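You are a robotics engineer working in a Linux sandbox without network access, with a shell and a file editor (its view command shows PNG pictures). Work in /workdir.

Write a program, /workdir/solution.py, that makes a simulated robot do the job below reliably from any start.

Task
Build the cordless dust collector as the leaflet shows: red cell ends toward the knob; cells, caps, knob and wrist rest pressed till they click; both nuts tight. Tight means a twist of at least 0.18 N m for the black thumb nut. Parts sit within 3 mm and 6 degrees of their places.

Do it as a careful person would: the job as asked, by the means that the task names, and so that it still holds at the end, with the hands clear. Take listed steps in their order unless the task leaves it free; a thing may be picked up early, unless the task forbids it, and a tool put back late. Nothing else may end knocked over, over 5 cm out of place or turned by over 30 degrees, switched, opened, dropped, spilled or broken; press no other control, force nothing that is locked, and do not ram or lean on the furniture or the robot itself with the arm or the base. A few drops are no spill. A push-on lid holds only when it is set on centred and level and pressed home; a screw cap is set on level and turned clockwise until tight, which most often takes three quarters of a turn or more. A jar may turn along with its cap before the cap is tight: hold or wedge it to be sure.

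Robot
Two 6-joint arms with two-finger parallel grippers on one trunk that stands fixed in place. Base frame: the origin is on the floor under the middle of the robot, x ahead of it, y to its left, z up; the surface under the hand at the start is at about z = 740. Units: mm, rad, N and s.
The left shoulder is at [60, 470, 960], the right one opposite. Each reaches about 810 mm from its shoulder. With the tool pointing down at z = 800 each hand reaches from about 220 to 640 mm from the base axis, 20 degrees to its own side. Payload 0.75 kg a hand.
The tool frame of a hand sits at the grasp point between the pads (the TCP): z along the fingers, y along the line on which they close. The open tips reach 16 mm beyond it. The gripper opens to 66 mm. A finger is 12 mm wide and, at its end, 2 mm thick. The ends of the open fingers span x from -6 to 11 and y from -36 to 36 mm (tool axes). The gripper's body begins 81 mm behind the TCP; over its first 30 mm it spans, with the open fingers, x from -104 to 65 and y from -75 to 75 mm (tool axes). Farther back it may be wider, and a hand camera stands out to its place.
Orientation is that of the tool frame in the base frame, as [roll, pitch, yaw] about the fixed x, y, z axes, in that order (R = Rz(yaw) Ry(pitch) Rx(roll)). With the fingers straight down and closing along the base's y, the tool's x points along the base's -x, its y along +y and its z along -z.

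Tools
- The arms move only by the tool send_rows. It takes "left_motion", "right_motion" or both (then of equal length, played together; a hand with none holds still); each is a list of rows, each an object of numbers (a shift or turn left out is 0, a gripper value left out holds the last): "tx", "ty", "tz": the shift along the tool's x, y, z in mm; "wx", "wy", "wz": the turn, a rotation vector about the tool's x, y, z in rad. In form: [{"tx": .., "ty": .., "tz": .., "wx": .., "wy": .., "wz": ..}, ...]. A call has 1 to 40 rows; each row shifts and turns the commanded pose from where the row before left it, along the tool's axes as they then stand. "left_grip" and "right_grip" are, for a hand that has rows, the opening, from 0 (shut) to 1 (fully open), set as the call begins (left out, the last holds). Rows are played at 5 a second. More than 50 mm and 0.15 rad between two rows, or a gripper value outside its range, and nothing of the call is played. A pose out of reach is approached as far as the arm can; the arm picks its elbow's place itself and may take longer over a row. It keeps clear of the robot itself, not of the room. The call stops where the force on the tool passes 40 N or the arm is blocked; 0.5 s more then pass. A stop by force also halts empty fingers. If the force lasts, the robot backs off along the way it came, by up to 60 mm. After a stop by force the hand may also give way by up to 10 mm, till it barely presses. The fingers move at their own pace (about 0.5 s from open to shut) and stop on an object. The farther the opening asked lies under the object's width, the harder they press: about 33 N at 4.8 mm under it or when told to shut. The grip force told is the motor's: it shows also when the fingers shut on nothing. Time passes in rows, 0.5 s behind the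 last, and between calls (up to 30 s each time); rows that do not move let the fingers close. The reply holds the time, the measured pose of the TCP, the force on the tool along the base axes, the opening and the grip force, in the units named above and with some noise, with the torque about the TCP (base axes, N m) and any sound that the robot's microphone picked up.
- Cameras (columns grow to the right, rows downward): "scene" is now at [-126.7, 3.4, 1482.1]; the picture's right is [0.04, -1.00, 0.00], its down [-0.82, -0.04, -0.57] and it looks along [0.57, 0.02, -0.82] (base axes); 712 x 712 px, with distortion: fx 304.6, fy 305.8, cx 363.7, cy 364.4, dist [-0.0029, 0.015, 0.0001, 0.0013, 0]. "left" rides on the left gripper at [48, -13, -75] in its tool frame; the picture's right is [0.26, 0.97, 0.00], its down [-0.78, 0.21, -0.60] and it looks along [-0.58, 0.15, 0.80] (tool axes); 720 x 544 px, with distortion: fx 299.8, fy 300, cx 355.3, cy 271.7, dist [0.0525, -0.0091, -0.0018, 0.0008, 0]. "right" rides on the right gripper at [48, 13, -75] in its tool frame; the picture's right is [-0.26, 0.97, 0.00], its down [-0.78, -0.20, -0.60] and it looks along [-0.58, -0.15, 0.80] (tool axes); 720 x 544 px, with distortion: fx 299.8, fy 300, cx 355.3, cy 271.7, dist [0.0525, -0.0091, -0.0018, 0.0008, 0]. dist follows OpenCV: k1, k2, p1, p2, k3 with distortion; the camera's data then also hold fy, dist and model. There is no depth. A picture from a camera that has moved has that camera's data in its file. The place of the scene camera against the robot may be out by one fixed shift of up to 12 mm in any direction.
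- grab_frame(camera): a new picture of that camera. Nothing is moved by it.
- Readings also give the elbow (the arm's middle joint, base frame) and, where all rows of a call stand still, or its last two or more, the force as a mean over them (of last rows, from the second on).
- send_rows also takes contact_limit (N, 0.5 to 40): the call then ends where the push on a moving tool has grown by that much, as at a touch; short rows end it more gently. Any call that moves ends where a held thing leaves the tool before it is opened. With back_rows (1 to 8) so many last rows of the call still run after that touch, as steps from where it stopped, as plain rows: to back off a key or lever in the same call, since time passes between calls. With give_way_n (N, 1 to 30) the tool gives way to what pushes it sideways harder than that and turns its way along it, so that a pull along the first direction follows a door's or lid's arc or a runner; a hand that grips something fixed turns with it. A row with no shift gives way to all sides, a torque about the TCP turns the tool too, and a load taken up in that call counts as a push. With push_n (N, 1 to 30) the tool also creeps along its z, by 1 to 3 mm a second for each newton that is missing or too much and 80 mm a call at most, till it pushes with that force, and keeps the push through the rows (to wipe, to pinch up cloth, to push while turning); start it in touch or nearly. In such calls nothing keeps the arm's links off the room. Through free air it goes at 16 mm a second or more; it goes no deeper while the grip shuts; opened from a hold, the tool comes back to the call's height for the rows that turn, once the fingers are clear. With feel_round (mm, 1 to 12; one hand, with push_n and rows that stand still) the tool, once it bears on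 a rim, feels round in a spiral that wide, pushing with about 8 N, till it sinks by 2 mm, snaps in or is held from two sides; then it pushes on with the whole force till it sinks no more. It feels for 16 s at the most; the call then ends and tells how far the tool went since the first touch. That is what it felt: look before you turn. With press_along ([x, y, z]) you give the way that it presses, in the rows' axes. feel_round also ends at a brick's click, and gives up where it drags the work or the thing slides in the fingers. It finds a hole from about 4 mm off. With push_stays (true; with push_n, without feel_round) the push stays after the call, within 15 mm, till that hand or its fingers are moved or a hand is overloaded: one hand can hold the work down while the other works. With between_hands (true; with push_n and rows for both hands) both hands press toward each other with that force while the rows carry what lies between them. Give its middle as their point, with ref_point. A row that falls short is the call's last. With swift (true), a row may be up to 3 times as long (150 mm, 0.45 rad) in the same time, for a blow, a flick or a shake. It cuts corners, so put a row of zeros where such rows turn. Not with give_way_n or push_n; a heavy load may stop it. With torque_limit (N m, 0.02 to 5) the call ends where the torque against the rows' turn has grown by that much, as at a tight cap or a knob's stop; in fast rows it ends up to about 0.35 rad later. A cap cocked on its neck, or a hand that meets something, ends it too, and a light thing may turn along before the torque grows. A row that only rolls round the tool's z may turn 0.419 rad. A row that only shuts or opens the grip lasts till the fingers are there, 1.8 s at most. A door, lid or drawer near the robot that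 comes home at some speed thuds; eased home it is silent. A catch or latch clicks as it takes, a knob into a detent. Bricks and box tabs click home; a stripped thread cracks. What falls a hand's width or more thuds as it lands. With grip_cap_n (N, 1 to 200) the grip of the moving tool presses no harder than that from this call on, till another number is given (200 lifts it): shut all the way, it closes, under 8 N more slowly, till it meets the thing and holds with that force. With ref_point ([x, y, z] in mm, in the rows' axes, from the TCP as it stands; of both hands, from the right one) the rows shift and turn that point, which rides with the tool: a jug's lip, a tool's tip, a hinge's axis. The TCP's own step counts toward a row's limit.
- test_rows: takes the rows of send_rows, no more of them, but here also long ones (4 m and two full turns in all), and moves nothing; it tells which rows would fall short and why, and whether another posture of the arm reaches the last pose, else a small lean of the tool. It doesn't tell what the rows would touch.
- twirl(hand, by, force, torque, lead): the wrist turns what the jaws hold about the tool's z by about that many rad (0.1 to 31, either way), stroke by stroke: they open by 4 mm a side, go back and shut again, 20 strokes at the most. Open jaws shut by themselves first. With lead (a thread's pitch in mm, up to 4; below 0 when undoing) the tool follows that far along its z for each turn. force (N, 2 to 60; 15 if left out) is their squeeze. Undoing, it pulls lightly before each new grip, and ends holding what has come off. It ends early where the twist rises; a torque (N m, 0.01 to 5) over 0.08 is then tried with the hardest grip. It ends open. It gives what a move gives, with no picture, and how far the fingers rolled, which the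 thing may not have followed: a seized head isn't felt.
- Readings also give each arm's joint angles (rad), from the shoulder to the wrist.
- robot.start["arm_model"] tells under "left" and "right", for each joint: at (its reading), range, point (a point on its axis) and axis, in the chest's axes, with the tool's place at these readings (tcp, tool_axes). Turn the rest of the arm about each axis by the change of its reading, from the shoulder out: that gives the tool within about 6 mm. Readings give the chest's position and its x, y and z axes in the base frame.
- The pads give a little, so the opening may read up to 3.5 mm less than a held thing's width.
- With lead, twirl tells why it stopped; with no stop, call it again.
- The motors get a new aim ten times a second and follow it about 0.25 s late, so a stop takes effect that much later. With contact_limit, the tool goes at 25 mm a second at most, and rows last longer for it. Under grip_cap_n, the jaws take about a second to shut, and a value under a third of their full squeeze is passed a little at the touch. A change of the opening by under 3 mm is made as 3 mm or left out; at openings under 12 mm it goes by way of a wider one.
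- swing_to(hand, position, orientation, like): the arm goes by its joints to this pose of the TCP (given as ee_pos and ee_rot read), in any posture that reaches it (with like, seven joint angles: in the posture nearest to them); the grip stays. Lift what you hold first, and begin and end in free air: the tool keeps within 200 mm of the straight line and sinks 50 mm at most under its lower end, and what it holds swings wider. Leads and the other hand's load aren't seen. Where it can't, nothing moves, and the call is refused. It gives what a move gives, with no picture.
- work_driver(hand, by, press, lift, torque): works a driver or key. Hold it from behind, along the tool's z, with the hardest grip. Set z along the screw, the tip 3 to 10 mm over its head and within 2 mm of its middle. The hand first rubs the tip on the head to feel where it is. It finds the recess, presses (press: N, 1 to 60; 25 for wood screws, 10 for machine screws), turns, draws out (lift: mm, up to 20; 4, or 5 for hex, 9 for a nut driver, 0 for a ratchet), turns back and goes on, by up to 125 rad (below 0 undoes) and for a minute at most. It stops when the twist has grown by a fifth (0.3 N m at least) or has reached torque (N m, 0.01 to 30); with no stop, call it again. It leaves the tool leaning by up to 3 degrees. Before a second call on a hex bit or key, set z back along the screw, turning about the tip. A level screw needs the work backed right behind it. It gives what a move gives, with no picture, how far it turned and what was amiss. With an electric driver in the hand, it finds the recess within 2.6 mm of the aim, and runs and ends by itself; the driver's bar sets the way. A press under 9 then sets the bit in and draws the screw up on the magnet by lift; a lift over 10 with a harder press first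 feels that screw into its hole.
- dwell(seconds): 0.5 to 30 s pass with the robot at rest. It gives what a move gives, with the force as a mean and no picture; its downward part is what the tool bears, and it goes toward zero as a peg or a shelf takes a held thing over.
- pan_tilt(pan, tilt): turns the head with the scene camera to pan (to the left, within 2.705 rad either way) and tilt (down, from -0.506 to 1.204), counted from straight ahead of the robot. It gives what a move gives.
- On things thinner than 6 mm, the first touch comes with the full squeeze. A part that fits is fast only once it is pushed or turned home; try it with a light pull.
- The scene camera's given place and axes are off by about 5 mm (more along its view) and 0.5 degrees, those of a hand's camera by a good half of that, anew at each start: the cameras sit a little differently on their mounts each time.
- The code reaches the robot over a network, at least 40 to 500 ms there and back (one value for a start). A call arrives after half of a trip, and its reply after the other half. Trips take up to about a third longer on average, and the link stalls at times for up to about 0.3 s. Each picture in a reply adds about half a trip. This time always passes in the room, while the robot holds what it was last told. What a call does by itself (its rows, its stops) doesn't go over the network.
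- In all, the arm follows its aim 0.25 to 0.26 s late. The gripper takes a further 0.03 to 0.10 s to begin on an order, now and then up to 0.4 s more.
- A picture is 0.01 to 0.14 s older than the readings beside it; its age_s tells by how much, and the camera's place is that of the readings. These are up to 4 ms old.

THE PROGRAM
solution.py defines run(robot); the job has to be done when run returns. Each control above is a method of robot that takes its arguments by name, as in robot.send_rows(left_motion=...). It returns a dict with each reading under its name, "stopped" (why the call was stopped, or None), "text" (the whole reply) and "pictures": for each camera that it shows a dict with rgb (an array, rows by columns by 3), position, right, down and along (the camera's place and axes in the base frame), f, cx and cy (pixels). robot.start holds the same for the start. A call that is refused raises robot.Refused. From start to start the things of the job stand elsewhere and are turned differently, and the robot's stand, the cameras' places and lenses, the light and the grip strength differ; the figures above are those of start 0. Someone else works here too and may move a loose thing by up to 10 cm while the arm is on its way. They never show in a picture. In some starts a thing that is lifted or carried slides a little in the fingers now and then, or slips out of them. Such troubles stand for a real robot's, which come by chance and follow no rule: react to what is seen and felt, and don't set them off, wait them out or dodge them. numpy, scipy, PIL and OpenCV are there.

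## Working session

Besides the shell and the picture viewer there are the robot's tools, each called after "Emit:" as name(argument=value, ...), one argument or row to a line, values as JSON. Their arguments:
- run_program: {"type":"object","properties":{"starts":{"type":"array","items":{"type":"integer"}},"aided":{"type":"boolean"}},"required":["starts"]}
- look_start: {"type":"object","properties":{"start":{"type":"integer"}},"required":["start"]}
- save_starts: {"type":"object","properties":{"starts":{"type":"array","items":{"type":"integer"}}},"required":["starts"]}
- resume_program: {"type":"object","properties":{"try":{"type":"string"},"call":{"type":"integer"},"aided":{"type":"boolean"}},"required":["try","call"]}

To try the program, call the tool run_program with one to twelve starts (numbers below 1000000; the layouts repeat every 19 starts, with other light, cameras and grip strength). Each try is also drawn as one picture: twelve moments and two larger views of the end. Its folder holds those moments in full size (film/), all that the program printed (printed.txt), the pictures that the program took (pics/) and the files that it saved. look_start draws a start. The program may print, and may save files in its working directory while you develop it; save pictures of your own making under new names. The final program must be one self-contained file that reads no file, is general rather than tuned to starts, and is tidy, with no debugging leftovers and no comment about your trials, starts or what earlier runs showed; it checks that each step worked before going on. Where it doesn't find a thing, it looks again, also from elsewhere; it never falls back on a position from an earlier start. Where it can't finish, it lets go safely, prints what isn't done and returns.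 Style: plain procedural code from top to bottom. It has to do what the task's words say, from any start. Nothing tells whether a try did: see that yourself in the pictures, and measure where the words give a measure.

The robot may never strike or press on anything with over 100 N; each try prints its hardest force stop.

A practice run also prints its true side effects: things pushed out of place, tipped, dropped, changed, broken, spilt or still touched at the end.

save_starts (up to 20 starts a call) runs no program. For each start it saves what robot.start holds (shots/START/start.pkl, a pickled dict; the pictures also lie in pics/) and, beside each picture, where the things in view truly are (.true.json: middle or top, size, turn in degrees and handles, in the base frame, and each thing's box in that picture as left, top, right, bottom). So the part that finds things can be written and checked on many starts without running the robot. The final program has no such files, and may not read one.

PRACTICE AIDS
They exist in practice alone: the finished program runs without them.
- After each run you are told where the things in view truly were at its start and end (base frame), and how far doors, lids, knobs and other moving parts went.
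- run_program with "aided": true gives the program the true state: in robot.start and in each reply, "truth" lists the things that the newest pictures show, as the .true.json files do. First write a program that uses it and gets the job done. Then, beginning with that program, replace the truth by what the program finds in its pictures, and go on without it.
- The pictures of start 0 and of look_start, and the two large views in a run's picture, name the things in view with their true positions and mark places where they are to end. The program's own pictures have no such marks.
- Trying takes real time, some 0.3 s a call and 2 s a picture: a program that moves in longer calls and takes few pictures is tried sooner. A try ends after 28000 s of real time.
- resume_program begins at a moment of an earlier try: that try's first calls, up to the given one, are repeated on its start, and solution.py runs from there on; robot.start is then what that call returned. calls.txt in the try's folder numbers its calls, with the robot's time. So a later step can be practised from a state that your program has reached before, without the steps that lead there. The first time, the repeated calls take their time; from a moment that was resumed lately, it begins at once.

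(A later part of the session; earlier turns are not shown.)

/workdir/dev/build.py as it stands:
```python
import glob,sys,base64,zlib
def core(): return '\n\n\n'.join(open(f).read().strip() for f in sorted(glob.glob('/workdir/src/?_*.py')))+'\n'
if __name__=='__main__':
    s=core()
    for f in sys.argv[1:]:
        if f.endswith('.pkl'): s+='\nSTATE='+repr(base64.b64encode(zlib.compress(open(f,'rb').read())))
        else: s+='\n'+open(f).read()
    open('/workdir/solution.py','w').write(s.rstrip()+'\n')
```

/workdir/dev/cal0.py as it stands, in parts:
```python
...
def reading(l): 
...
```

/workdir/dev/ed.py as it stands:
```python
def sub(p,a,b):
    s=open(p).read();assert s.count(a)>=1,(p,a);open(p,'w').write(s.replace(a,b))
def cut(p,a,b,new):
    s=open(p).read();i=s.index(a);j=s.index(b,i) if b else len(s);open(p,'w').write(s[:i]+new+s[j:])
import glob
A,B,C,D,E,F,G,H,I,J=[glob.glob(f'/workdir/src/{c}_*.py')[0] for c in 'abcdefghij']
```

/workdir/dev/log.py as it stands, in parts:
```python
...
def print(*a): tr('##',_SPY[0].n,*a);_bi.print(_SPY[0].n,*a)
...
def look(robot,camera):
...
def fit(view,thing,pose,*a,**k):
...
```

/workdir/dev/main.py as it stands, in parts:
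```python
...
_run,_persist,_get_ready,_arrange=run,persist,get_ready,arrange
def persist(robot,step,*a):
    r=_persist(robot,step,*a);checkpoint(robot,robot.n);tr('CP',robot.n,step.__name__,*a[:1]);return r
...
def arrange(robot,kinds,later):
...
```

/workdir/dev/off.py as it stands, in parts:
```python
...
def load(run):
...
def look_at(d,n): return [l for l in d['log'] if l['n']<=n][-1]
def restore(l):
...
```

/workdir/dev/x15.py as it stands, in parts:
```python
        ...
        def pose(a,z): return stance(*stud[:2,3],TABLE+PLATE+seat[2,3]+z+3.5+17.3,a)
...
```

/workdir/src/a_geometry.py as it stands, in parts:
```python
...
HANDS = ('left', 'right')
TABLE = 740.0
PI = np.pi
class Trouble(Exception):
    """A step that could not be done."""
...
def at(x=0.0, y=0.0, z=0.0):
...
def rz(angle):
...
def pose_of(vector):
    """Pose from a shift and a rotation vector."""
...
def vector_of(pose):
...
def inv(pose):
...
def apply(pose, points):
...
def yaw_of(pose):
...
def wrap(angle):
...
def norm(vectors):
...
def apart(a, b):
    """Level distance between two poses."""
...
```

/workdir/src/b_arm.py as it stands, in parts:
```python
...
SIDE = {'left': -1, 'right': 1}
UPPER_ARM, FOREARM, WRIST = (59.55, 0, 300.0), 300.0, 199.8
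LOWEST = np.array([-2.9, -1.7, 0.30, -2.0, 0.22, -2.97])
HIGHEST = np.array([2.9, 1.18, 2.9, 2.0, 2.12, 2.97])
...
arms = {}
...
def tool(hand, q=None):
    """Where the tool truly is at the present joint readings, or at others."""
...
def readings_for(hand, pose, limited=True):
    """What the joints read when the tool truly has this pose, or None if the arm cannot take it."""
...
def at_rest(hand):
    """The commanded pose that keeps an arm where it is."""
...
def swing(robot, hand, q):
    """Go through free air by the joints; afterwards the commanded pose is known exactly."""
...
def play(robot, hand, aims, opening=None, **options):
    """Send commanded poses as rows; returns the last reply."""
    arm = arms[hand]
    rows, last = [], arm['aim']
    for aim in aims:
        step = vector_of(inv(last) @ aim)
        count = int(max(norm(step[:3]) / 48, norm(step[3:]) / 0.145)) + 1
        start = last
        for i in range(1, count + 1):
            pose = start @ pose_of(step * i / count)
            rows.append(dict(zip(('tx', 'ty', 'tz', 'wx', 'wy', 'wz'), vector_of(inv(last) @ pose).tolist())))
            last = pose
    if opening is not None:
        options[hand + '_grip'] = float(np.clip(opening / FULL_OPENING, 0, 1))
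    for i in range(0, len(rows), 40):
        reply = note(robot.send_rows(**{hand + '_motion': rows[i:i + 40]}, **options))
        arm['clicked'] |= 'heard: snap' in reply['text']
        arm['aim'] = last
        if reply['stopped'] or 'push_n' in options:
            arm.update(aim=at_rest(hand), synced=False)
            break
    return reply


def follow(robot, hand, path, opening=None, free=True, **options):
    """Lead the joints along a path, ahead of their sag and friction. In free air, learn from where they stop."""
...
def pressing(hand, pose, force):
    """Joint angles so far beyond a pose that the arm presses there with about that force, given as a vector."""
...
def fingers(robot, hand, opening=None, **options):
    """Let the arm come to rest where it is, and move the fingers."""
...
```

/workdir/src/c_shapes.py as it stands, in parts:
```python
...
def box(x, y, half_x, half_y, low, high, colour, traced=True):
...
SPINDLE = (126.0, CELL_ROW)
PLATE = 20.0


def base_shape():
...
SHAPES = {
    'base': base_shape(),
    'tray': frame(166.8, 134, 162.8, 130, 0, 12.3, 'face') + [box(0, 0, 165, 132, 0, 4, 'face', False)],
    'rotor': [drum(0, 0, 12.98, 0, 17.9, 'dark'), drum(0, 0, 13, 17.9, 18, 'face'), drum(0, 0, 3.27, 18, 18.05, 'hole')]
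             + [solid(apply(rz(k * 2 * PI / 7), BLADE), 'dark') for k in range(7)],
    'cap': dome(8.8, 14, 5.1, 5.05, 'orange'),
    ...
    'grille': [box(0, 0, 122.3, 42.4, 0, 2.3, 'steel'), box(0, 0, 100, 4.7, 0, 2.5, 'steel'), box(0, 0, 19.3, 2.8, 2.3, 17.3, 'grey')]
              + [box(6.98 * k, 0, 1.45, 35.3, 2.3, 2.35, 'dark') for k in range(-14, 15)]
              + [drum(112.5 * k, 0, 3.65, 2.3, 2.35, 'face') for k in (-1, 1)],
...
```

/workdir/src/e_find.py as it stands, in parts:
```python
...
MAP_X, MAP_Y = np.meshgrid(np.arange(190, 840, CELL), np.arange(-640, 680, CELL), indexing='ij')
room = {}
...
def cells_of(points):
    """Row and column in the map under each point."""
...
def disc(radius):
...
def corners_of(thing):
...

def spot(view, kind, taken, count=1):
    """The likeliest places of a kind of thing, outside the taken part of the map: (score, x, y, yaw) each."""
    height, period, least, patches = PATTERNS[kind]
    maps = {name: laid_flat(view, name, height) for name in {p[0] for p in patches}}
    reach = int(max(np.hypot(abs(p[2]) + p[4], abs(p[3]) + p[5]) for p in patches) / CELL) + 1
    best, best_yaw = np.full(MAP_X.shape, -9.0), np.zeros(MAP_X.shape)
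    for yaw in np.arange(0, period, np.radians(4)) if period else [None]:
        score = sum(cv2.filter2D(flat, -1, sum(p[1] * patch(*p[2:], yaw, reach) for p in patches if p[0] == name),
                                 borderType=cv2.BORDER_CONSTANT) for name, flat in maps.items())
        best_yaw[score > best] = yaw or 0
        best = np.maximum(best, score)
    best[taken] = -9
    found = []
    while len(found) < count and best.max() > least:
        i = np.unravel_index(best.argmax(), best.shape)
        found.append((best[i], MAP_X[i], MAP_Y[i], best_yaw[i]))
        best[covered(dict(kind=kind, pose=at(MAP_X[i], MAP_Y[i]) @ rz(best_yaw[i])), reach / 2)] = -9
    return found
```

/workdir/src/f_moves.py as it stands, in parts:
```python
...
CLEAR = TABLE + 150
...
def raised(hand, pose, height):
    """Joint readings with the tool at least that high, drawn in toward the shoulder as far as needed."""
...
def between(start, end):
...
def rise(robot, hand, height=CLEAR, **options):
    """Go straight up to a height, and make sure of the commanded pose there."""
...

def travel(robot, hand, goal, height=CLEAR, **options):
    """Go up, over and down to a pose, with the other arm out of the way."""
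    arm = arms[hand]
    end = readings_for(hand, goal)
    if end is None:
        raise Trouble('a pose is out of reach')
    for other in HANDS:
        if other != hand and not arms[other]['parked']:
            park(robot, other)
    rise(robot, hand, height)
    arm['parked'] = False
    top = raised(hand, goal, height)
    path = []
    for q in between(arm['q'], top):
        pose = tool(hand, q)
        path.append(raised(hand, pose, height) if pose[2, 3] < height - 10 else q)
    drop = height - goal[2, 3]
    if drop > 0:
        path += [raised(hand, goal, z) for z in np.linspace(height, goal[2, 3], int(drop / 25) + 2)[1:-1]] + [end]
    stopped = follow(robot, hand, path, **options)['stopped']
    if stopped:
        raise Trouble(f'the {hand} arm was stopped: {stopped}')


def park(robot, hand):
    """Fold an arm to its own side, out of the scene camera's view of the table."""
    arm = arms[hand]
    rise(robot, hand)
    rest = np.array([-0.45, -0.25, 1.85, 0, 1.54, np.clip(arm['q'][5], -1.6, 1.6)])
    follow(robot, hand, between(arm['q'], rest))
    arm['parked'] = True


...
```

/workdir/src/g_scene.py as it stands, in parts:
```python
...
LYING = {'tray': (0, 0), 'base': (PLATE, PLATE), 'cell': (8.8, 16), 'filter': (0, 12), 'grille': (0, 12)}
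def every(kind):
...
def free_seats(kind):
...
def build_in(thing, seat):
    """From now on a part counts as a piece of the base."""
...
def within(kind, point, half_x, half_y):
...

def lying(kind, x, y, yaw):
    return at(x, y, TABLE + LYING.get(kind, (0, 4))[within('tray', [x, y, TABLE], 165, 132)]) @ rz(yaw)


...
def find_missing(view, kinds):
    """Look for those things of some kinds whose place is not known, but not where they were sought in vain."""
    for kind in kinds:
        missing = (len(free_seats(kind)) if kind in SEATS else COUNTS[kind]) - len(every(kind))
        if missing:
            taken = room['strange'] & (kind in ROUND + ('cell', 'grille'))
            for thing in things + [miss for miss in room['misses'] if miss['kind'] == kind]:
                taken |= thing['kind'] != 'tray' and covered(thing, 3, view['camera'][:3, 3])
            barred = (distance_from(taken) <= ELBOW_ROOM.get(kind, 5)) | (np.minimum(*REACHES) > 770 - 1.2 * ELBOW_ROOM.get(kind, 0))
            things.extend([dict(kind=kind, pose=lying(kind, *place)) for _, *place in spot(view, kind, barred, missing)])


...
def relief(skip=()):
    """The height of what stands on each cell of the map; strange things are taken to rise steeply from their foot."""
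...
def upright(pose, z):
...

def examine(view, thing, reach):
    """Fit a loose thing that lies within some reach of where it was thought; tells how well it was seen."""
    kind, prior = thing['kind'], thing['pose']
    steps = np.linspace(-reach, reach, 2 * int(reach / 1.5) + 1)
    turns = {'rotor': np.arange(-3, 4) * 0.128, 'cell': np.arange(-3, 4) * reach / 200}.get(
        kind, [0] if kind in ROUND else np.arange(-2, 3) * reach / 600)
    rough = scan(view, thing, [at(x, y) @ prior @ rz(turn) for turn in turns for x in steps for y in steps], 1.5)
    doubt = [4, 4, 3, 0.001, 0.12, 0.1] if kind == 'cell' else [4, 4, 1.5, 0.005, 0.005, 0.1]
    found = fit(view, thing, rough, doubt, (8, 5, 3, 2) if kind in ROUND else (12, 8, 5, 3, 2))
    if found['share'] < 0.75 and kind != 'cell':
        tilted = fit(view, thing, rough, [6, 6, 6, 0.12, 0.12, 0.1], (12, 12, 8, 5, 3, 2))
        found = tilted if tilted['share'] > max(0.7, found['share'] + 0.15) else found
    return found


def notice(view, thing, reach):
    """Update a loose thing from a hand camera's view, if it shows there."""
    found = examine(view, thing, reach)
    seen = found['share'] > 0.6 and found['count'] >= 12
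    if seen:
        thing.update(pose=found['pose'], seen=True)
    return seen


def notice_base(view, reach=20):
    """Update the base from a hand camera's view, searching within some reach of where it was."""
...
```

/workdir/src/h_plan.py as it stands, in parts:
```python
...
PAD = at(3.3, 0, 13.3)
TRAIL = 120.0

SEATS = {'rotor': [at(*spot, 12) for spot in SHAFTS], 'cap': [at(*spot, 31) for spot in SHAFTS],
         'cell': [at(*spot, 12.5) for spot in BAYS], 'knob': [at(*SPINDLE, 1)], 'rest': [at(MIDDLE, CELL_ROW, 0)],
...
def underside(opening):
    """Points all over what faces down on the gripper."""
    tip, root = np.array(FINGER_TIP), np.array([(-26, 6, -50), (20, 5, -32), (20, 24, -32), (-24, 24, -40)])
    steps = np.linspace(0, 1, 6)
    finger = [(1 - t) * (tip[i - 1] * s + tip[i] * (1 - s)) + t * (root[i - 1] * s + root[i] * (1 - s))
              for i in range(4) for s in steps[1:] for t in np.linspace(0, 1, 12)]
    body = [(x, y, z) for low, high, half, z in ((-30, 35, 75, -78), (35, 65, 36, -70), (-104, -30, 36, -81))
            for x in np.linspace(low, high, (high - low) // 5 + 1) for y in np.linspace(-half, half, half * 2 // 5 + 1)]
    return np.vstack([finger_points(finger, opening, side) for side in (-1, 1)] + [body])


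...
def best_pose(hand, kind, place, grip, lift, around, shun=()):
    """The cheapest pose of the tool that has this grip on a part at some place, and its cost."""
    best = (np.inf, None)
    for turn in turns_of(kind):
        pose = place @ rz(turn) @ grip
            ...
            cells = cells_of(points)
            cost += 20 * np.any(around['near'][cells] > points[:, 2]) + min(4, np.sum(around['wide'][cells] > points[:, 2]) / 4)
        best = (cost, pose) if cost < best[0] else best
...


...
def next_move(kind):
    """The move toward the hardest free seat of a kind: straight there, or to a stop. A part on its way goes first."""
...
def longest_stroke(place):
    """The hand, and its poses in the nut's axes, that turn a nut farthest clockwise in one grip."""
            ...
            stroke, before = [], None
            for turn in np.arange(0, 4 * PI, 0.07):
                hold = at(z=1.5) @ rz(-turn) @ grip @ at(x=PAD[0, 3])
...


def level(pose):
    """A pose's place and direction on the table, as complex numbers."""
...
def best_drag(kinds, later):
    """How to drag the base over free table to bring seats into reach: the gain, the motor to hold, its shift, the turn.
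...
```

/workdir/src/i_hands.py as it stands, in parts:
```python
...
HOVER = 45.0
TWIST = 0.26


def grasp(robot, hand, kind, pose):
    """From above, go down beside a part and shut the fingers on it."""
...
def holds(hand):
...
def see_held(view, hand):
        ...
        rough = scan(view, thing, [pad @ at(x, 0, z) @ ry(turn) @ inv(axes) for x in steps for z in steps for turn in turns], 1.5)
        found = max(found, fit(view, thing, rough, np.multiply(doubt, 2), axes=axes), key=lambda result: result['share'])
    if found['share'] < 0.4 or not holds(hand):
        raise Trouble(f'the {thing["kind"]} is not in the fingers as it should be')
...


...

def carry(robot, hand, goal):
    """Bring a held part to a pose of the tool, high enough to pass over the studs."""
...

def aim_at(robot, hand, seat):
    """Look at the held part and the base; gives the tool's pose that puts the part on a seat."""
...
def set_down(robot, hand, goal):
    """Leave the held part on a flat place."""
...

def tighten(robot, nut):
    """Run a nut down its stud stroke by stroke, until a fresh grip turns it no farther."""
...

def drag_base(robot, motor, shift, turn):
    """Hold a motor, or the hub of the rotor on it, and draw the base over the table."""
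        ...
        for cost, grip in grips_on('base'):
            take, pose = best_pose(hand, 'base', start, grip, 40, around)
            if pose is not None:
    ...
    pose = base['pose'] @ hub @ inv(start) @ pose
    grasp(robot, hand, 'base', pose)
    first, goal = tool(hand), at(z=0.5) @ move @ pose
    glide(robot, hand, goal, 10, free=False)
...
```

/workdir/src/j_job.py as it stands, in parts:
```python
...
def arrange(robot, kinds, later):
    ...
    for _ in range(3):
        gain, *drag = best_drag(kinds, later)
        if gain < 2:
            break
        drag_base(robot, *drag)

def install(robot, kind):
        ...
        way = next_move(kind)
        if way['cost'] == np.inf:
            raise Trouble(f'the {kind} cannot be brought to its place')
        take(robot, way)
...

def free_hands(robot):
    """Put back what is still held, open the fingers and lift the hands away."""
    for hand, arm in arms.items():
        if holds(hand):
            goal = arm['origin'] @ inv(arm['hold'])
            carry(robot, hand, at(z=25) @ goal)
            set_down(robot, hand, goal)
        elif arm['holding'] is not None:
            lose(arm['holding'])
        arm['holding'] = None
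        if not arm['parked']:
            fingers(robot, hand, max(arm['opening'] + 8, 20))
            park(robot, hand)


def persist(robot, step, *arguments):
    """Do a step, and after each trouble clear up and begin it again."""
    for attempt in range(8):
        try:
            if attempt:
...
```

```bash
cd /workdir; python3 dev/see.py 034_start42 345; python3 - <<'E'
import pickle,numpy as np
np.set_printoptions(suppress=True,precision=2,linewidth=150)
d=pickle.load(open('/workdir/runs/034_start42/log.pkl','rb'))
for c in d['calls']:
    r=c['reply']
    if 343<c['n']<353 or 374<c['n']<386: print(c['n'],c['name'][:4],*[(r[h+'_ee_pos'],r[h+'_wrist_force'],r[h+'_opening']) for h in('left','right') if h+'_ee_pos' in r and r[h+'_ee_pos'][2]<930])
for s in (39,42,45,49):
    d=pickle.load(open(f'/workdir/runs/034_start{s}/log.pkl','rb'));print(s,[max(c['reply'].get(h+'_finger_force',0) for c in d['calls']) for h in ('left','right')])
E
grep -v "^  base\|^ grasp\|^CP\|stroke\|^  at" runs/034_start39/trace.txt | cut -c1-150 | sed -n '1,200p' | grep -v "^  push 1\|snap$" | head -75
```

```text
345 call 345 base 0.89 351
344 send ([383.9, -26.7, 845.1], [2.2, 3.0, 2.8], 65.8)
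345 grab
346 send ([384.4, -25.7, 823.9], [1.4, 2.2, 2.9], 36.9)
347 send ([383.4, -26.5, 822.8], [5.0, 6.9, -3.9], 36.9)
348 send ([384.1, -24.4, 801.9], [1.1, 2.1, 6.1], 36.9)
349 send ([384.3, -24.4, 801.5], [4.1, 4.8, 9.8], 36.9)
350 send ([384.4, -24.4, 801.6], [-2.4, -2.3, 10.5], 36.9)
351 send ([384.4, -24.4, 801.7], [3.3, 6.1, 10.9], 36.9)
352 send ([386.0, -25.6, 801.4], [-2.9, -6.1, -1.1], 45.0)
375 send ([389.6, -24.5, 889.6], [0.5, -0.2, -4.8], 44.7)
376 send
377 send ([385.8, -27.8, 845.1], [1.9, 1.1, 2.9], 65.8)
378 grab
379 send ([385.1, -28.8, 825.5], [2.3, 1.2, 3.9], 36.7)
380 send ([382.9, -29.2, 822.7], [-8.2, -11.5, 0.7], 36.7)
381 send ([383.6, -26.7, 823.9], [-2.2, -2.8, -4.4], 36.7)
382 send ([386.5, -23.9, 799.5], [1.3, 0.4, 3.8], 36.4)
383 send ([386.2, -23.6, 799.3], [1.2, 0.5, 4.9], 36.4)
384 send ([386.3, -23.7, 799.3], [6.7, 8.4, 5.7], 36.7)
385 send ([386.3, -23.7, 799.3], [10.9, 15.0, 6.4], 36.7)
39 [33.8, 33.9]
42 [33.8, 33.7]
45 [0.2, 33.6]
49 [33.7, 33.7]
FOUND None base[476.0 14.0 760.0]
CALIB 10 [0.2 0.4 0.7 0.6 0.5 0.9]
FOUND None tray[480.0 -306.0 740.0] tray[496.0 296.0 740.0] housing[586.0 306.0 744.0] rest[366.0 -302.0 744.0] filter[474.0 294.0 752.0]
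FOUND None grille[368.0 290.0 752.0] rotor[596.0 -396.0 744.0] rotor[596.0 -306.0 744.0] rotor[594.0 -218.0 744.0] cell[454.0 -394.0 756.0] cell[454.0
DRAG? 12.8 1 (-40-70j) 9.8
 dragged [-39.3 -77.7] 13.1
DRAG? -0.0 0 0j 0.0
PLAN rotor cost 0.6 right lean 15 [594.0 -218.0] ->  [50.0 40.0] call 41 t 97.5
  push 5 60 [2.2 0.5 27.6] -> [1.1 -0.6 25.4] F [6.3 7.0 12.0]
  TEXT 61 the right : [-2.6, -0.4, -25.1] | row 3 (right hand): sank
  held 0.54/53 [1.6 0.1 -0.3 0.4 -2.4 0.9]
  push 4 63 [-0.3 -0.1 0.4] -> [-0.2 -1.2 -0.1] F [5.6 6.2 10.6]
  off_seat 68 rotor 0.8 0.85/101 [-0.3 -0.1 0.4 0.0 -0.7 6.0] 
PLAN rotor cost 0.2 right lean 8 [596.0 -396.0] ->  [-18.0 40.0] call 68 t 146.6
  push 5 86 [0.2 -0.7 23.8] -> [-0.5 -0.9 19.3] F [-0.1 0.1 2.4]
  push 4 89 [-0.7 -1.0 0.0] -> [-0.5 -0.9 -0.1] F [3.2 4.7 7.8]
  off_seat 93 rotor 0.5 0.89/97 [-0.5 0.3 0.1 0.1 -0.1 -1.8] 
PLAN rotor cost 0.0 right lean 0 [599.2 -308.8] ->  [-86.0 40.0] call 93 t 181.5
  push 5 113 [1.0 0.8 24.7] -> [0.9 0.6 24.7] F [-0.7 -2.2 12.0]
  TEXT 114 the right : [-1.5, -1.3, -25.2] | row 3 (right hand): sank
  push 4 116 [0.2 0.3 0.2] -> [-0.3 -0.7 0.0] F [-3.5 -8.0 10.0]
  off_seat 121 rotor 0.6 0.88/88 [-0.2 0.2 0.4 -0.1 0.4 -0.1] 
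PLAN cap cost 0.6 right lean 15 [520.0 -238.0] ->  [50.0 40.0] call 121 t 223.2
  push 5 138 [0.4 0.5 7.2] -> [-1.2 -1.7 1.8] F [1.8 3.7 6.0]
  off_seat 144 cap 1.2 1.00/28 [-0.9 -0.1 1.2 -0.2 -0.0 -0.4] clicked
PLAN cap cost 0.2 right lean 8 [523.6 -285.5] ->  [-18.0 40.0] call 144 t 254.4
  push 5 162 [0.8 -0.6 7.0] -> [-1.3 -1.4 1.9] F [2.3 3.4 5.1]
  off_seat 169 cap 1.3 1.00/27 [-0.9 -0.0 1.3 0.1 -0.0 -0.0] clicked
PLAN cap cost 0.0 right lean 0 [525.2 -199.5] ->  [-86.0 40.0] call 169 t 288.5
  push 5 190 [-0.6 -0.1 5.8] -> [-1.2 -1.1 1.2] F [0.6 0.5 6.8]
  off_seat 197 cap 1.8 1.00/26 [-0.6 -0.5 1.8 -0.0 0.3 -0.0] clicked
PLAN cell cost 0.3 right lean 0 [454.0 -394.0] ->  [56.0 -54.0] call 197 t 324.4
  push 5 217 [1.4 0.9 7.5] -> [1.6 -0.1 6.0] F [-0.8 -1.0 6.7]
  TEXT 218 the right : [0.1, -0.1, -5.8] | row 3 (right hand): sank
  off_seat 226 cell 1.3 1.00/79 [0.3 0.0 0.7 -0.1 -1.1 0.0] clicked
PLAN cell cost 0.3 right lean 0 [454.0 -304.0] ->  [-92.0 -54.0] call 226 t 381.9
  push 5 244 [-0.8 -0.4 6.2] -> [-0.7 -0.4 5.3] F [2.2 2.8 8.4]
  off_seat 250 cell 0.6 1.00/78 [0.6 -0.0 -0.2 -0.2 -0.6 -0.1] clicked
PLAN cell cost 0.3 right lean 2 [451.8 -218.1] ->  [-18.0 -54.0] call 250 t 418.2
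  push 5 268 [-0.4 -0.5 6.8] -> [-0.5 -0.7 6.2] F [3.5 2.5 5.3]
  TEXT 269 the right : [0.0, 0.0, -5.9] | heard: snap | row 3 (right hand): sank
  off_seat 275 cell 0.8 0.97/75 [0.8 -0.1 -0.2 -0.0 -0.4 -0.1] clicked
PLAN knob cost 0.9 right lean 15 [419.4 -470.8] ->  [126.0 -54.0] call 275 t 455.4
  push 5 293 [0.4 0.6 10.0] -> [-1.0 -0.9 4.4] F [0.1 0.4 5.1]
  off_seat 301 knob 0.3 1.00/38 [-0.1 -0.2 0.2 -0.0 -0.3 -0.2] clicked
PLAN rest cost 0.1 right lean 1 [363.0 -306.9] ->  [-18.0 -54.0] call 301 t 494.6
  push 5 320 [-0.3 -0.2 13.2] -> [-1.2 -0.6 8.1] F [-1.8 -3.4 1.4]
  push 26 325 [-0.5 -0.0 0.5] -> [-0.2 -0.6 -0.5] F [1.7 0.6 28.2]
  off_seat 329 rest 0.5 0.94/84 [-0.0 0.2 -0.4 0.1 -0.0 -0.3] clicked
DRAG? 7.9 1 (-10+120j) -7.4
 dragged [-13.7 119.4] -10.9
DRAG? -0.0 0 0j 0.0
PLAN housing cost 0.1 left lean 0 [586.0 306.0] ->  [-18.0 40.0] call 345 t 565.6
  push 5 363 [-0.9 -2.0 86.6] -> [-0.9 -2.4 86.2] F [-0.1 -1.5 8.2]
  TEXT 364 the left : [-0.2, 3.7, -84.7]
  held 0.50/28 [-0.2 0.6 0.3 -0.0 -0.0 -0.2]
  push 4 367 [-0.9 0.0 0.4] -> [-0.8 0.2 0.4] F [0.4 -0.1 16.5]
  off_seat 372 housing 1.1 0.71/183 [-0.4 1.0 0.1 0.1 -0.1 0.1] 
PLAN filter cost 0.1 left lean 0 [474.0 294.0] ->  [-18.0 40.0] call 372 t 610.1
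  push 5 388 [-0.5 1.1 26.1] -> [-1.4 1.6 19.5] F [-2.3 2.8 1.9]
  push 4 392 [0.6 0.3 1.5] -> [0.7 0.3 1.5] F [-0.6 0.5 8.4]
  off_seat 396 filter 0.9 1.00/101 [0.2 0.7 0.7 -0.0 -0.1 -0.1] 
PLAN grille cost 0.1 left lean 0 [368.0 290.0] ->  [-18.0 40.0] call 396 t 645.2
 notice grille True 0.90/1198 [4.7 -11.6 0.4]
  held 0.51/444 [8.0 0.2 0.5 -0.0 -0.3 -0.1]
  push 5 413 [1.2 -0.4 15.6] -> [1.2 -0.4 15.6] F [3.8 -2.4 14.0]
  TEXT 414 the left : [-0.2, -0.2, -1.3]
  push 5 423 [1.3 -0.8 16.4] -> [1.4 -0.7 16.4] F [-4.5 5.7 10.1]
  TEXT 424 the left : [6.1, 0.8, -16.0] | row 3 (left hand): sank
  push 4 426 [7.9 0.5 -0.0] -> [6.7 1.2 0.1] F [9.4 -7.0 11.4]
  off_seat 431 grille 2.5 0.92/858 [2.3 1.0 1.5 -0.0 -0.2 0.2] 
PLAN nut cost 4.2 right lean 21 [534.2 -360.9] -> stop [94.5 40.0] call 431 t 715.5
PLAN nut cost 0.3 left lean 8 [346.1 98.6] ->  [94.5 40.0] call 451 t 750.2
  held 1.00/36 [-0.2 0.6 -0.1 2.1 0.0 0.0]
  push 5 469 [1.3 -0.5 13.4] -> [1.2 -0.4 13.5] F [3.9 -2.4 10.7]
```

View /workdir/v.png

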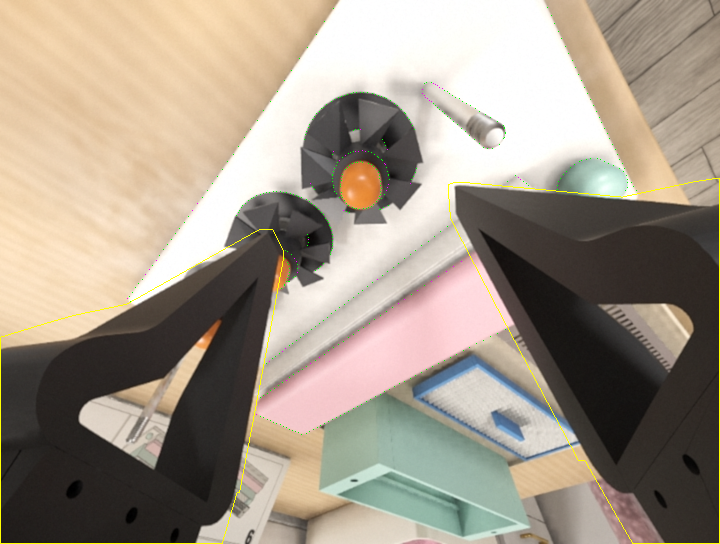

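```bash
cd /workdir; cat > dev/t37.py <<'E'
from off import *
d=load('034_start42');l=look_at(d,345);restore(l);base=every('base')[0];base['pose']=l['fits'][-1]['pose']
p=[p for p in d['plays'] if p['n']==350][0];t=tool(p['hand'],p['q'])
print(p['hand'],vector_of(inv(base['pose'])@t),apply(inv(base['pose'])@t,[3.3,0,17.3]))
pts=apply(t,underside(37));h=relief();c=cells_of(pts);gap=pts[:,2]-cv2.dilate(h,disc(2))[c];i=gap.argsort()[:5];print(gap[i],apply(inv(base['pose']),pts[i]),underside(37)[i])
d=load('034_start39')
for l in d['log']:
    if 400<l['n']<430: print(l['n'],[(f['kind'],round(f['share'],2),f['count']) for f in l['fits']])
E
cd dev; python3 t37.py; cd ..; python3 dev/see.py 034_start39 405,408
```

```text
right [46.73 34.84 43.92  2.72  1.56 -0.02] [48.27 37.49 26.57]
[6.33 6.33 6.34 6.34 6.34] [[68.64 30.8  26.51]
 [68.21 31.05 26.51]
 [67.79 31.3  26.51]
 [67.36 31.55 26.51]
 [66.93 31.8  26.51]] [[ 7.76 20.98 17.29]
 [ 7.76 20.48 17.29]
 [ 7.76 19.99 17.29]
 [ 7.76 19.49 17.29]
 [ 7.76 19.   17.29]]
403 [('grille', np.float64(0.49), np.int64(433)), ('grille', np.float64(0.51), np.int64(444))]
406 [('grille', np.float64(0.73), np.int64(629)), ('base', np.float64(0.54), np.int64(27))]
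408 [('grille', np.float64(0.79), np.int64(678)), ('base', np.float64(0.56), np.int64(27))]
415 [('grille', np.float64(0.84), np.int64(722)), ('base', np.float64(0.65), np.int64(31))]
418 [('grille', np.float64(0.74), np.int64(633)), ('base', np.float64(0.75), np.int64(64))]
425 [('grille', np.float64(0.72), np.int64(615)), ('base', np.float64(0.76), np.int64(59))]
405 call 403 grille 0.49 433
405 call 403 grille 0.51 444
408 call 408 grille 0.79 678
408 call 408 base 0.56 27
```

View /workdir/v.png

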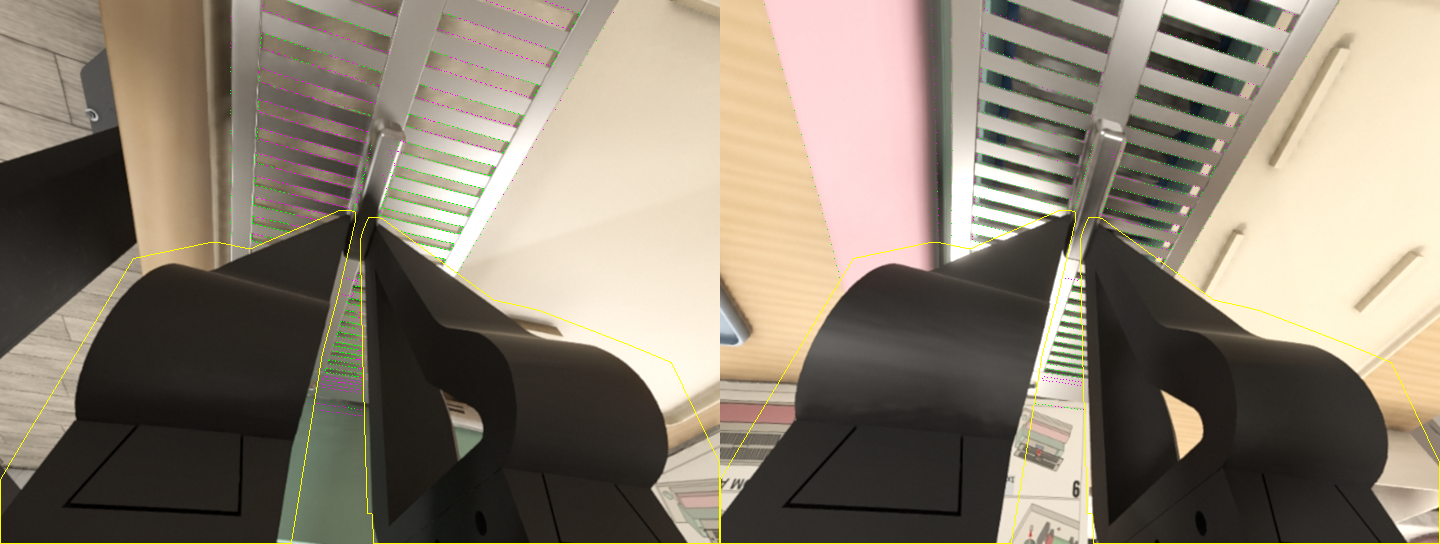

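```bash
cd /workdir; cat > /tmp/e.py <<'E'
import sys;sys.path.insert(0,'dev')
from ed import *
# drops are noticed at once
sub(B,"        if reply['stopped'] or 'push_n' in options:\n            arm.update(aim=at_rest(hand), synced=False)\n            break\n",
"""        if reply['stopped'] or 'push_n' in options:
            arm.update(aim=at_rest(hand), synced=False)
            break
    if arm['holding'] is not None and 'left the tool' in str(reply['stopped']):
        raise Trouble(f'the {arm["holding"]["kind"]} slipped out')
""")
# level way
cut(F,"def travel","def park",'''def level_way(hand, start, end):
    """Joint readings between two postures, on which the tool turns about the upright, so that what it holds stays level."""
    first, steps = tool(hand, start), between(start, end)
    change, wound = tool(hand, end) @ inv(first), SIDE[hand] * ((end - start)[0] - (end - start)[5])
    turn = wound + wrap(yaw_of(change) - wound)
    tilt, path = vector_of(rz(-turn) @ change) * [0, 0, 0, 1, 1, 1], [start]
    for i, q in enumerate(steps[:-1], 1):
        facing = rz(turn * i / len(steps)) @ pose_of(tilt * i / len(steps)) @ at(*-first[:3, 3]) @ first
        path.append(readings_for(hand, at(*apply(tool(hand, q), [0, 0, -WRIST])) @ facing @ at(z=WRIST), False))
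    return list(np.unwrap(path, axis=0)[1:].clip(LOWEST, HIGHEST)) + [end]


def safe_height(hand, pose):
    """How high the TCP has to be for the tool, and for what it holds, to pass over everything."""
    arm = arms[hand]
    if arm['holding'] is None:
        return CLEAR
    corners = corners_of(dict(arm['holding'], pose=pose @ arm['hold'])) - pose[:3, 3]
    return max(CLEAR, TABLE + PLATE + 100 + np.max(0.2 * norm(corners[:, :2]) - corners[:, 2]))


def travel(robot, hand, goal, **options):
    """Go up, over and down to a pose, with the other arm out of the way."""
    arm = arms[hand]
    end = readings_for(hand, goal)
    if end is None:
        raise Trouble('a pose is out of reach')
    for other in HANDS:
        if other != hand and not arms[other]['parked']:
            park(robot, other)
    rise(robot, hand, safe_height(hand, tool(hand)))
    arm['parked'] = False
    height = safe_height(hand, goal)
    path = [raised(hand, tool(hand, q), safe_height(hand, tool(hand, q))) for q in level_way(hand, arm['q'], raised(hand, goal, height))]
    drop = height - goal[2, 3]
    if drop > 0:
        path += [raised(hand, goal, z) for z in np.linspace(height, goal[2, 3], int(drop / 25) + 2)[1:-1]]
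    stopped = follow(robot, hand, path[:None if drop > 0 else -1] + [end], **options)['stopped']
    if stopped:
        raise Trouble(f'the {hand} arm was stopped: {stopped}')


''')
cut(I,"def carry","def aim_at","")
sub(I,"carry(robot","travel(robot");sub(J,"carry(robot","travel(robot")
# misses
sub(E,"def spot(view, kind, taken, count=1):\n    \"\"\"The likeliest places of a kind of thing, outside the taken part of the map: (score, x, y, yaw) each.\"\"\"",
 "def spot(view, kind, taken, count):\n    \"\"\"The likeliest places (x, y, yaw) of a kind of thing, outside the taken part of the map and not sought in vain before.\"\"\"")
sub(E,"        best_yaw[score > best]","""        for miss in room['misses']:
            if miss['kind'] == kind and (yaw is None or abs(wrap((yaw - yaw_of(miss['pose'])) * 2 * PI / period)) < 0.25):
                score[np.hypot(MAP_X - miss['pose'][0, 3], MAP_Y - miss['pose'][1, 3]) < 12] = -9
        best_yaw[score > best]""")
sub(E,"found.append((best[i], MAP_X[i]","found.append((MAP_X[i]")
sub(G,"for _, *place in spot(","for place in spot(")
sub(G,"            for thing in things + [miss for miss in room['misses'] if miss['kind'] == kind]:","            for thing in things:")
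sub(G,"is not known, but not where they were sought in vain.","is not known.")
# cell flip
sub(G,"    found = examine(view, thing, reach)\n","""    found = examine(view, thing, reach)
    if thing['kind'] == 'cell' and found['share'] < 0.9:
        ways = [examine(view, thing, reach, found['pose'] @ turn) for turn in (np.eye(4), at(-13) @ rz(PI))]
        found = max([found] + ways, key=lambda result: result['share'])
""")
sub(G,"    found = examine(view, thing, reach)\n","    found = examine(view, thing, reach, thing['pose'])\n")
sub(G,'''def examine(view, thing, reach):
    """Fit a loose thing that lies within some reach of where it was thought; tells how well it was seen."""
    kind, prior = thing['kind'], thing['pose']
''','''def examine(view, thing, reach, prior):
    """Fit a loose thing that lies within some reach of a pose; tells how well it was seen."""
    kind = thing['kind']
''')
# held
sub(I,"        found = max(found, fit(view, thing, rough, np.multiply(doubt, 2), axes=axes), key=lambda result: result['share'])\n",
"        slid = fit(view, thing, rough, np.multiply(doubt, 2), axes=axes)\n        found = slid if slid['share'] > found['share'] + 0.1 else found\n")
# gripper model
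sub(H,"    body = [(x, y, z) for low","    finger += [(x, y, np.interp(x, (-28, 21, 32), (-48, -31, -48))) for x in range(-28, 33, 3) for y in range(6, 28, 3)]\n    body = [(x, y, z) for low")
sub(H,"min(4, np.sum(around['wide'][cells] > points[:, 2]) / 4)","min(4, np.sqrt(np.sum(around['wide'][cells] > points[:, 2])) / 2)")
sub(I,"best_pose(hand, 'base', start, grip, 40, around)","best_pose(hand, 'base', start, grip, 40, around, base.setdefault('shun', []))")
sub(I,"    grasp(robot, hand, 'base', pose)\n","    base['shun'].append(pose)\n    grasp(robot, hand, 'base', pose)\n    base['shun'].clear()\n")
sub(J,"        gain, *drag = best_drag(kinds, later)\n        if gain < 2:\n            break\n        drag_base(robot, *drag)",
"        gain, motor, shift, turn = best_drag(kinds, later)\n        if gain < (2 if abs(shift) > 20 else 8):\n            break\n        drag_base(robot, motor, shift, turn)")
sub(J,"        if way['cost'] == np.inf:\n","""        if way['cost'] == np.inf and free_seats('housing'):
            arrange(robot, [kind], ())
            way = next_move(kind)
        if way['cost'] == np.inf:
""")
cut(J,"def free_hands","def persist",'''def free_hands(robot):
    """Put back what is still held, note where what slipped out has fallen, and take the open hands away."""
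    for hand, arm in arms.items():
        if arm['holding'] is not None:
            fingers(robot, hand)
        if holds(hand):
            goal = arm['origin'] @ inv(arm['hold'])
            travel(robot, hand, at(z=25) @ goal)
            set_down(robot, hand, goal)
        elif arm['holding'] is not None:
            thing, last = arm['holding'], tool(hand) @ arm['hold']
            thing['pose'] = arm['origin'] if apart(last, arm['origin']) < 15 else lying(thing['kind'], *last[:2, 3], yaw_of(last))
        arm['holding'] = None
        if not arm['parked']:
            fingers(robot, hand, max(arm['opening'] + 8, 20))
            park(robot, hand)


''')
sub(G,"def lying(kind, x, y, yaw):\n    return at(x, y, TABLE + LYING.get(kind, (0, 4))[within('tray', [x, y, TABLE], 165, 132)]) @ rz(yaw)",
"def lying(kind, x, y, yaw):\n    floor = TABLE + PLATE * within('base', [x, y, TABLE], 145, 90)\n    return at(x, y, floor + LYING.get(kind, (0, 4))[within('tray', [x, y, TABLE], 165, 132)]) @ rz(yaw)")
cut(I,"def tighten","def drag_base",'''def turn_nut(robot, hand, poses, gently):
    """Turn the held nut through some poses of the tool; tells whether the twist ended that.

    Gently, it goes a little at a time until the wrist reads the full twist, and so is not turned back by a stop.
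    """
    path = [pressing(hand, pose, [0, 0, -6]) for pose in poses]
    if not gently:
        return bool(follow(robot, hand, path, free=False, torque_limit=MEETING_TWIST)['stopped'])
    twists = []
    for q in path[:22]:
        twists.append(follow(robot, hand, [q], free=False)[hand + '_ft_torque'][2])
        if len(twists) > 1 and np.mean(twists[-2:]) > FULL_TWIST or norm((tool(hand) - poses[len(twists) - 1])[:2, 3]) > 8:
            break
    return len(twists) > 1 and np.mean(sorted(twists)[-2:]) > FULL_TWIST - 0.06


def tighten(robot, nut):
    """Run a nut down its stud stroke by stroke, looking how far it has come, and tighten it."""
    base, seat = every('base')[0], nut['seat']
    hand, stroke = longest_stroke(upright(base['pose'], TABLE + PLATE) @ seat)
    height = np.clip((inv(base['pose'] @ seat) @ nut['pose'])[2, 3], 0, 8)
    travel(robot, hand, at(z=height + 22) @ base['pose'] @ seat @ stroke[0], opening=44)
    total, met = 0.0, False
    while total < 70:
        view = look(robot, hand)
        notice_base(view)
        found = fit(view, nut, base['pose'] @ seat @ at(z=height), [0.5, 0.5, 3, 0.01, 0.01, 0.01])
        if found['share'] < 0.4:
            nut['threaded'] = total > 0
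            raise Trouble('the nut does not show on its stud')
        nut['pose'], height = found['pose'], (inv(base['pose'] @ seat) @ found['pose'])[2, 3]
        place, gently = upright(base['pose'] @ seat, found['pose'][2, 3]), met and height < 2.5
        grasp(robot, hand, 'nut', place @ stroke[0])
        first = tool(hand)
        poses = [at(z=-i * STEP / (2 * PI)) @ place @ hold for i, hold in enumerate(stroke)]
        met = turn_nut(robot, hand, poses[1:] if height < 2.5 else poses[2::2], gently)
        turned = (0.3 - yaw_of(tool(hand) @ inv(first))) % (2 * PI) - 0.3
        total, height = total + max(turned, 1), height - turned / (2 * PI)
        fingers(robot, hand, 44)
        rise(robot, hand, tool(hand)[2, 3] + 20)
        if gently and met:
            build_in(nut, seat)
            return
        back = [at(z=22) @ place @ hold for hold in stroke[:int(max(turned, 0) / STEP) + 1][::-2] + stroke[:1]]
        follow(robot, hand, [readings_for(hand, pose, False) for pose in back], free=False)
        swing(robot, hand, arms[hand]['q'])
    raise Trouble('the nut does not get tight')


''')
sub(I,"TWIST = 0.26\n","\n# The growth in twist that tells that a nut has come down, and the reading at which it is tight; the joints' own friction\n# makes up some 0.15 N m of a reading.\nMEETING_TWIST, FULL_TWIST = 0.22, 0.48\n")
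sub(H,"np.arange(0, 4 * PI, 0.07)","np.arange(0, 4 * PI, STEP)")
sub(H,"TRAIL = 120.0\n","TRAIL = 120.0\nSTEP = 0.07\n")
E
python3 /tmp/e.py; cat > dev/t38.py <<'E'
from off import *
full=SHAPES['grille']
def variant(n): return [dict(p,traced=p['traced'] and not (p['colour']=='dark' and (round(p['centre'][0]/6.98)+14)%n)) for p in full]
for run,lo,hi in(('034_start39',400,426),('034_start42',475,494)):
    d=load(run)
    for l in d['log']:
        if lo<=l['n']<hi and l['fits'] and l['fits'][0]['kind']=='grille':
            v=restore(l);t=every('grille')[0];p=l['fits'][0]['pose'];o=f"{l['n']}"
            for n in(1,4,7):
                SHAPES['grille']=variant(n);o+=f'  n{n}:'
                for sh in(-14,-7,0,7,14): f=fit(v,t,p@at(sh),[.7,.7,.7,.004,.025,.008]);o+=f" {f['share']:.2f}"
            print(o)
E
cd dev; python3 t38.py
```

```text
403  n1: 0.48 0.48 0.49 0.51 0.52  n4: 0.49 0.48 0.54 0.52 0.58  n7: 0.48 0.53 0.51 0.47 0.63
406  n1: 0.72 0.74 0.77 0.79 0.76  n4: 0.74 0.73 0.71 0.78 0.77  n7: 0.73 0.67 0.73 0.79 0.72
408  n1: 0.75 0.76 0.79 0.83 0.79  n4: 0.75 0.75 0.72 0.85 0.78  n7: 0.71 0.71 0.72 0.83 0.76
415  n1: 0.79 0.81 0.84 0.87 0.85  n4: 0.78 0.77 0.72 0.89 0.81  n7: 0.66 0.83 0.75 0.81 0.74
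418  n1: 0.70 0.71 0.73 0.76 0.74  n4: 0.70 0.69 0.68 0.80 0.75  n7: 0.66 0.62 0.71 0.78 0.73
425  n1: 0.79 0.80 0.76 0.84 0.82  n4: 0.75 0.72 0.74 0.87 0.77  n7: 0.65 0.77 0.73 0.67 0.76
479  n1: 0.57 0.59 0.62 0.60 0.60  n4: 0.59 0.55 0.65 0.58 0.58  n7: 0.58 0.58 0.69 0.53 0.51
482  n1: 0.83 0.86 0.88 0.87 0.87  n4: 0.75 0.76 0.83 0.77 0.78  n7: 0.68 0.70 0.77 0.75 0.76
484  n1: 0.87 0.90 0.94 0.91 0.91  n4: 0.76 0.79 0.88 0.79 0.80  n7: 0.66 0.69 0.83 0.77 0.79
```

```bash
cd /workdir; cat > /tmp/e.py <<'E'
import sys;sys.path.insert(0,'dev')
from ed import *
sub(C,"[box(6.98 * k, 0, 1.45, 35.3, 2.3, 2.35, 'dark') for k in range(-14, 15)]","[box(SLOT_PITCH * k, 0, 1.45, 35.3, 2.3, 2.35, 'dark', k % 4 == 2) for k in range(-14, 15)]")
sub(C,"PLATE = 20.0\n","PLATE = 20.0\nSLOT_PITCH = 6.98\n")
sub(I,"    if found['share'] < 0.4 or not holds(hand):","""    for shift in (-SLOT_PITCH, SLOT_PITCH) if thing['kind'] == 'grille' else ():
        slid = fit(view, thing, found['pose'] @ at(shift), doubt, axes=axes)
        found = slid if slid['share'] > max(0.7, found['share'] + 0.04) else found
    if found['share'] < 0.35 or not holds(hand):""")
E
python3 /tmp/e.py; cat > dev/t39.py <<'E'
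from off import *
for run in('034_start39','034_start42'):
    d=load(run)
    for l in d['log']:
        if l['fits'] and any(f['kind']=='grille' for f in l['fits']) and all(a['holding'] is None for a in l['arms'].values()):
            v=restore(l);t=every('grille')[0];f=[f for f in l['fits'] if f['kind']=='grille'][-1]
            g=examine(v,t,18,f['pose']@at(9,5)@rz(.02));print(run,l['n'],round(f['share'],2),round(g['share'],2),vector_of(inv(f['pose'])@g['pose']))
d=load('034_start45')
for n in(285,294):
    l=look_at(d,n);v=restore(l);t=every('cell')[0];print(notice(v,t,18),t['pose'][:3,3],yaw_of(t['pose']))
d=load('034_start49');l=look_at(d,350);restore(l);a=arms['right'];hold=a['hold'];p=[p for p in d['plays'] if p['n']==352][0]
a['q']=p['q0'];goal=tool('right',p['q']);t0=time.time()
def follow(robot,hand,path,**k):
    for q in path[::2]+path[-1:]: t=tool(hand,q);c=corners_of(dict(kind='rest',pose=t@hold));print(t[:3,3].round(),c[c[:,2].argmin()].round(),q)
    a['q']=path[-1];return dict(stopped=None)
a['synced']=True;travel(None,'right',goal)
E
cd dev; python3 t39.py
```

```text
034_start39 398 0.9 0.83 [-6.96  0.07  0.06  0.   -0.   -0.  ]
034_start39 431 0.92 0.78 [20.97 -0.01 -0.07  0.   -0.   -0.  ]
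034_start42 473 0.96 0.91 [-0.   -0.06  0.    0.   -0.    0.  ]
034_start42 496 0.97 0.93 [-0.01 -0.01 -0.03 -0.   -0.   -0.  ]
True [ 464.13 -255.95  756.95] -1.5960210571653723
True [ 463.83 -256.85  756.33] -1.598924642933559Traceback (most recent call last):
  File "/workdir/dev/t39.py", line 16, in <module>
    a['synced']=True;travel(None,'right',goal)
                     ~~~~~~^^^^^^^^^^^^^^^^^^^
  File "core", line 820, in travel
  File "core", line 784, in rise
  File "core", line 220, in follow
  File "core", line 202, in play
AttributeError: 'NoneType' object has no attribute 'send_rows'
```

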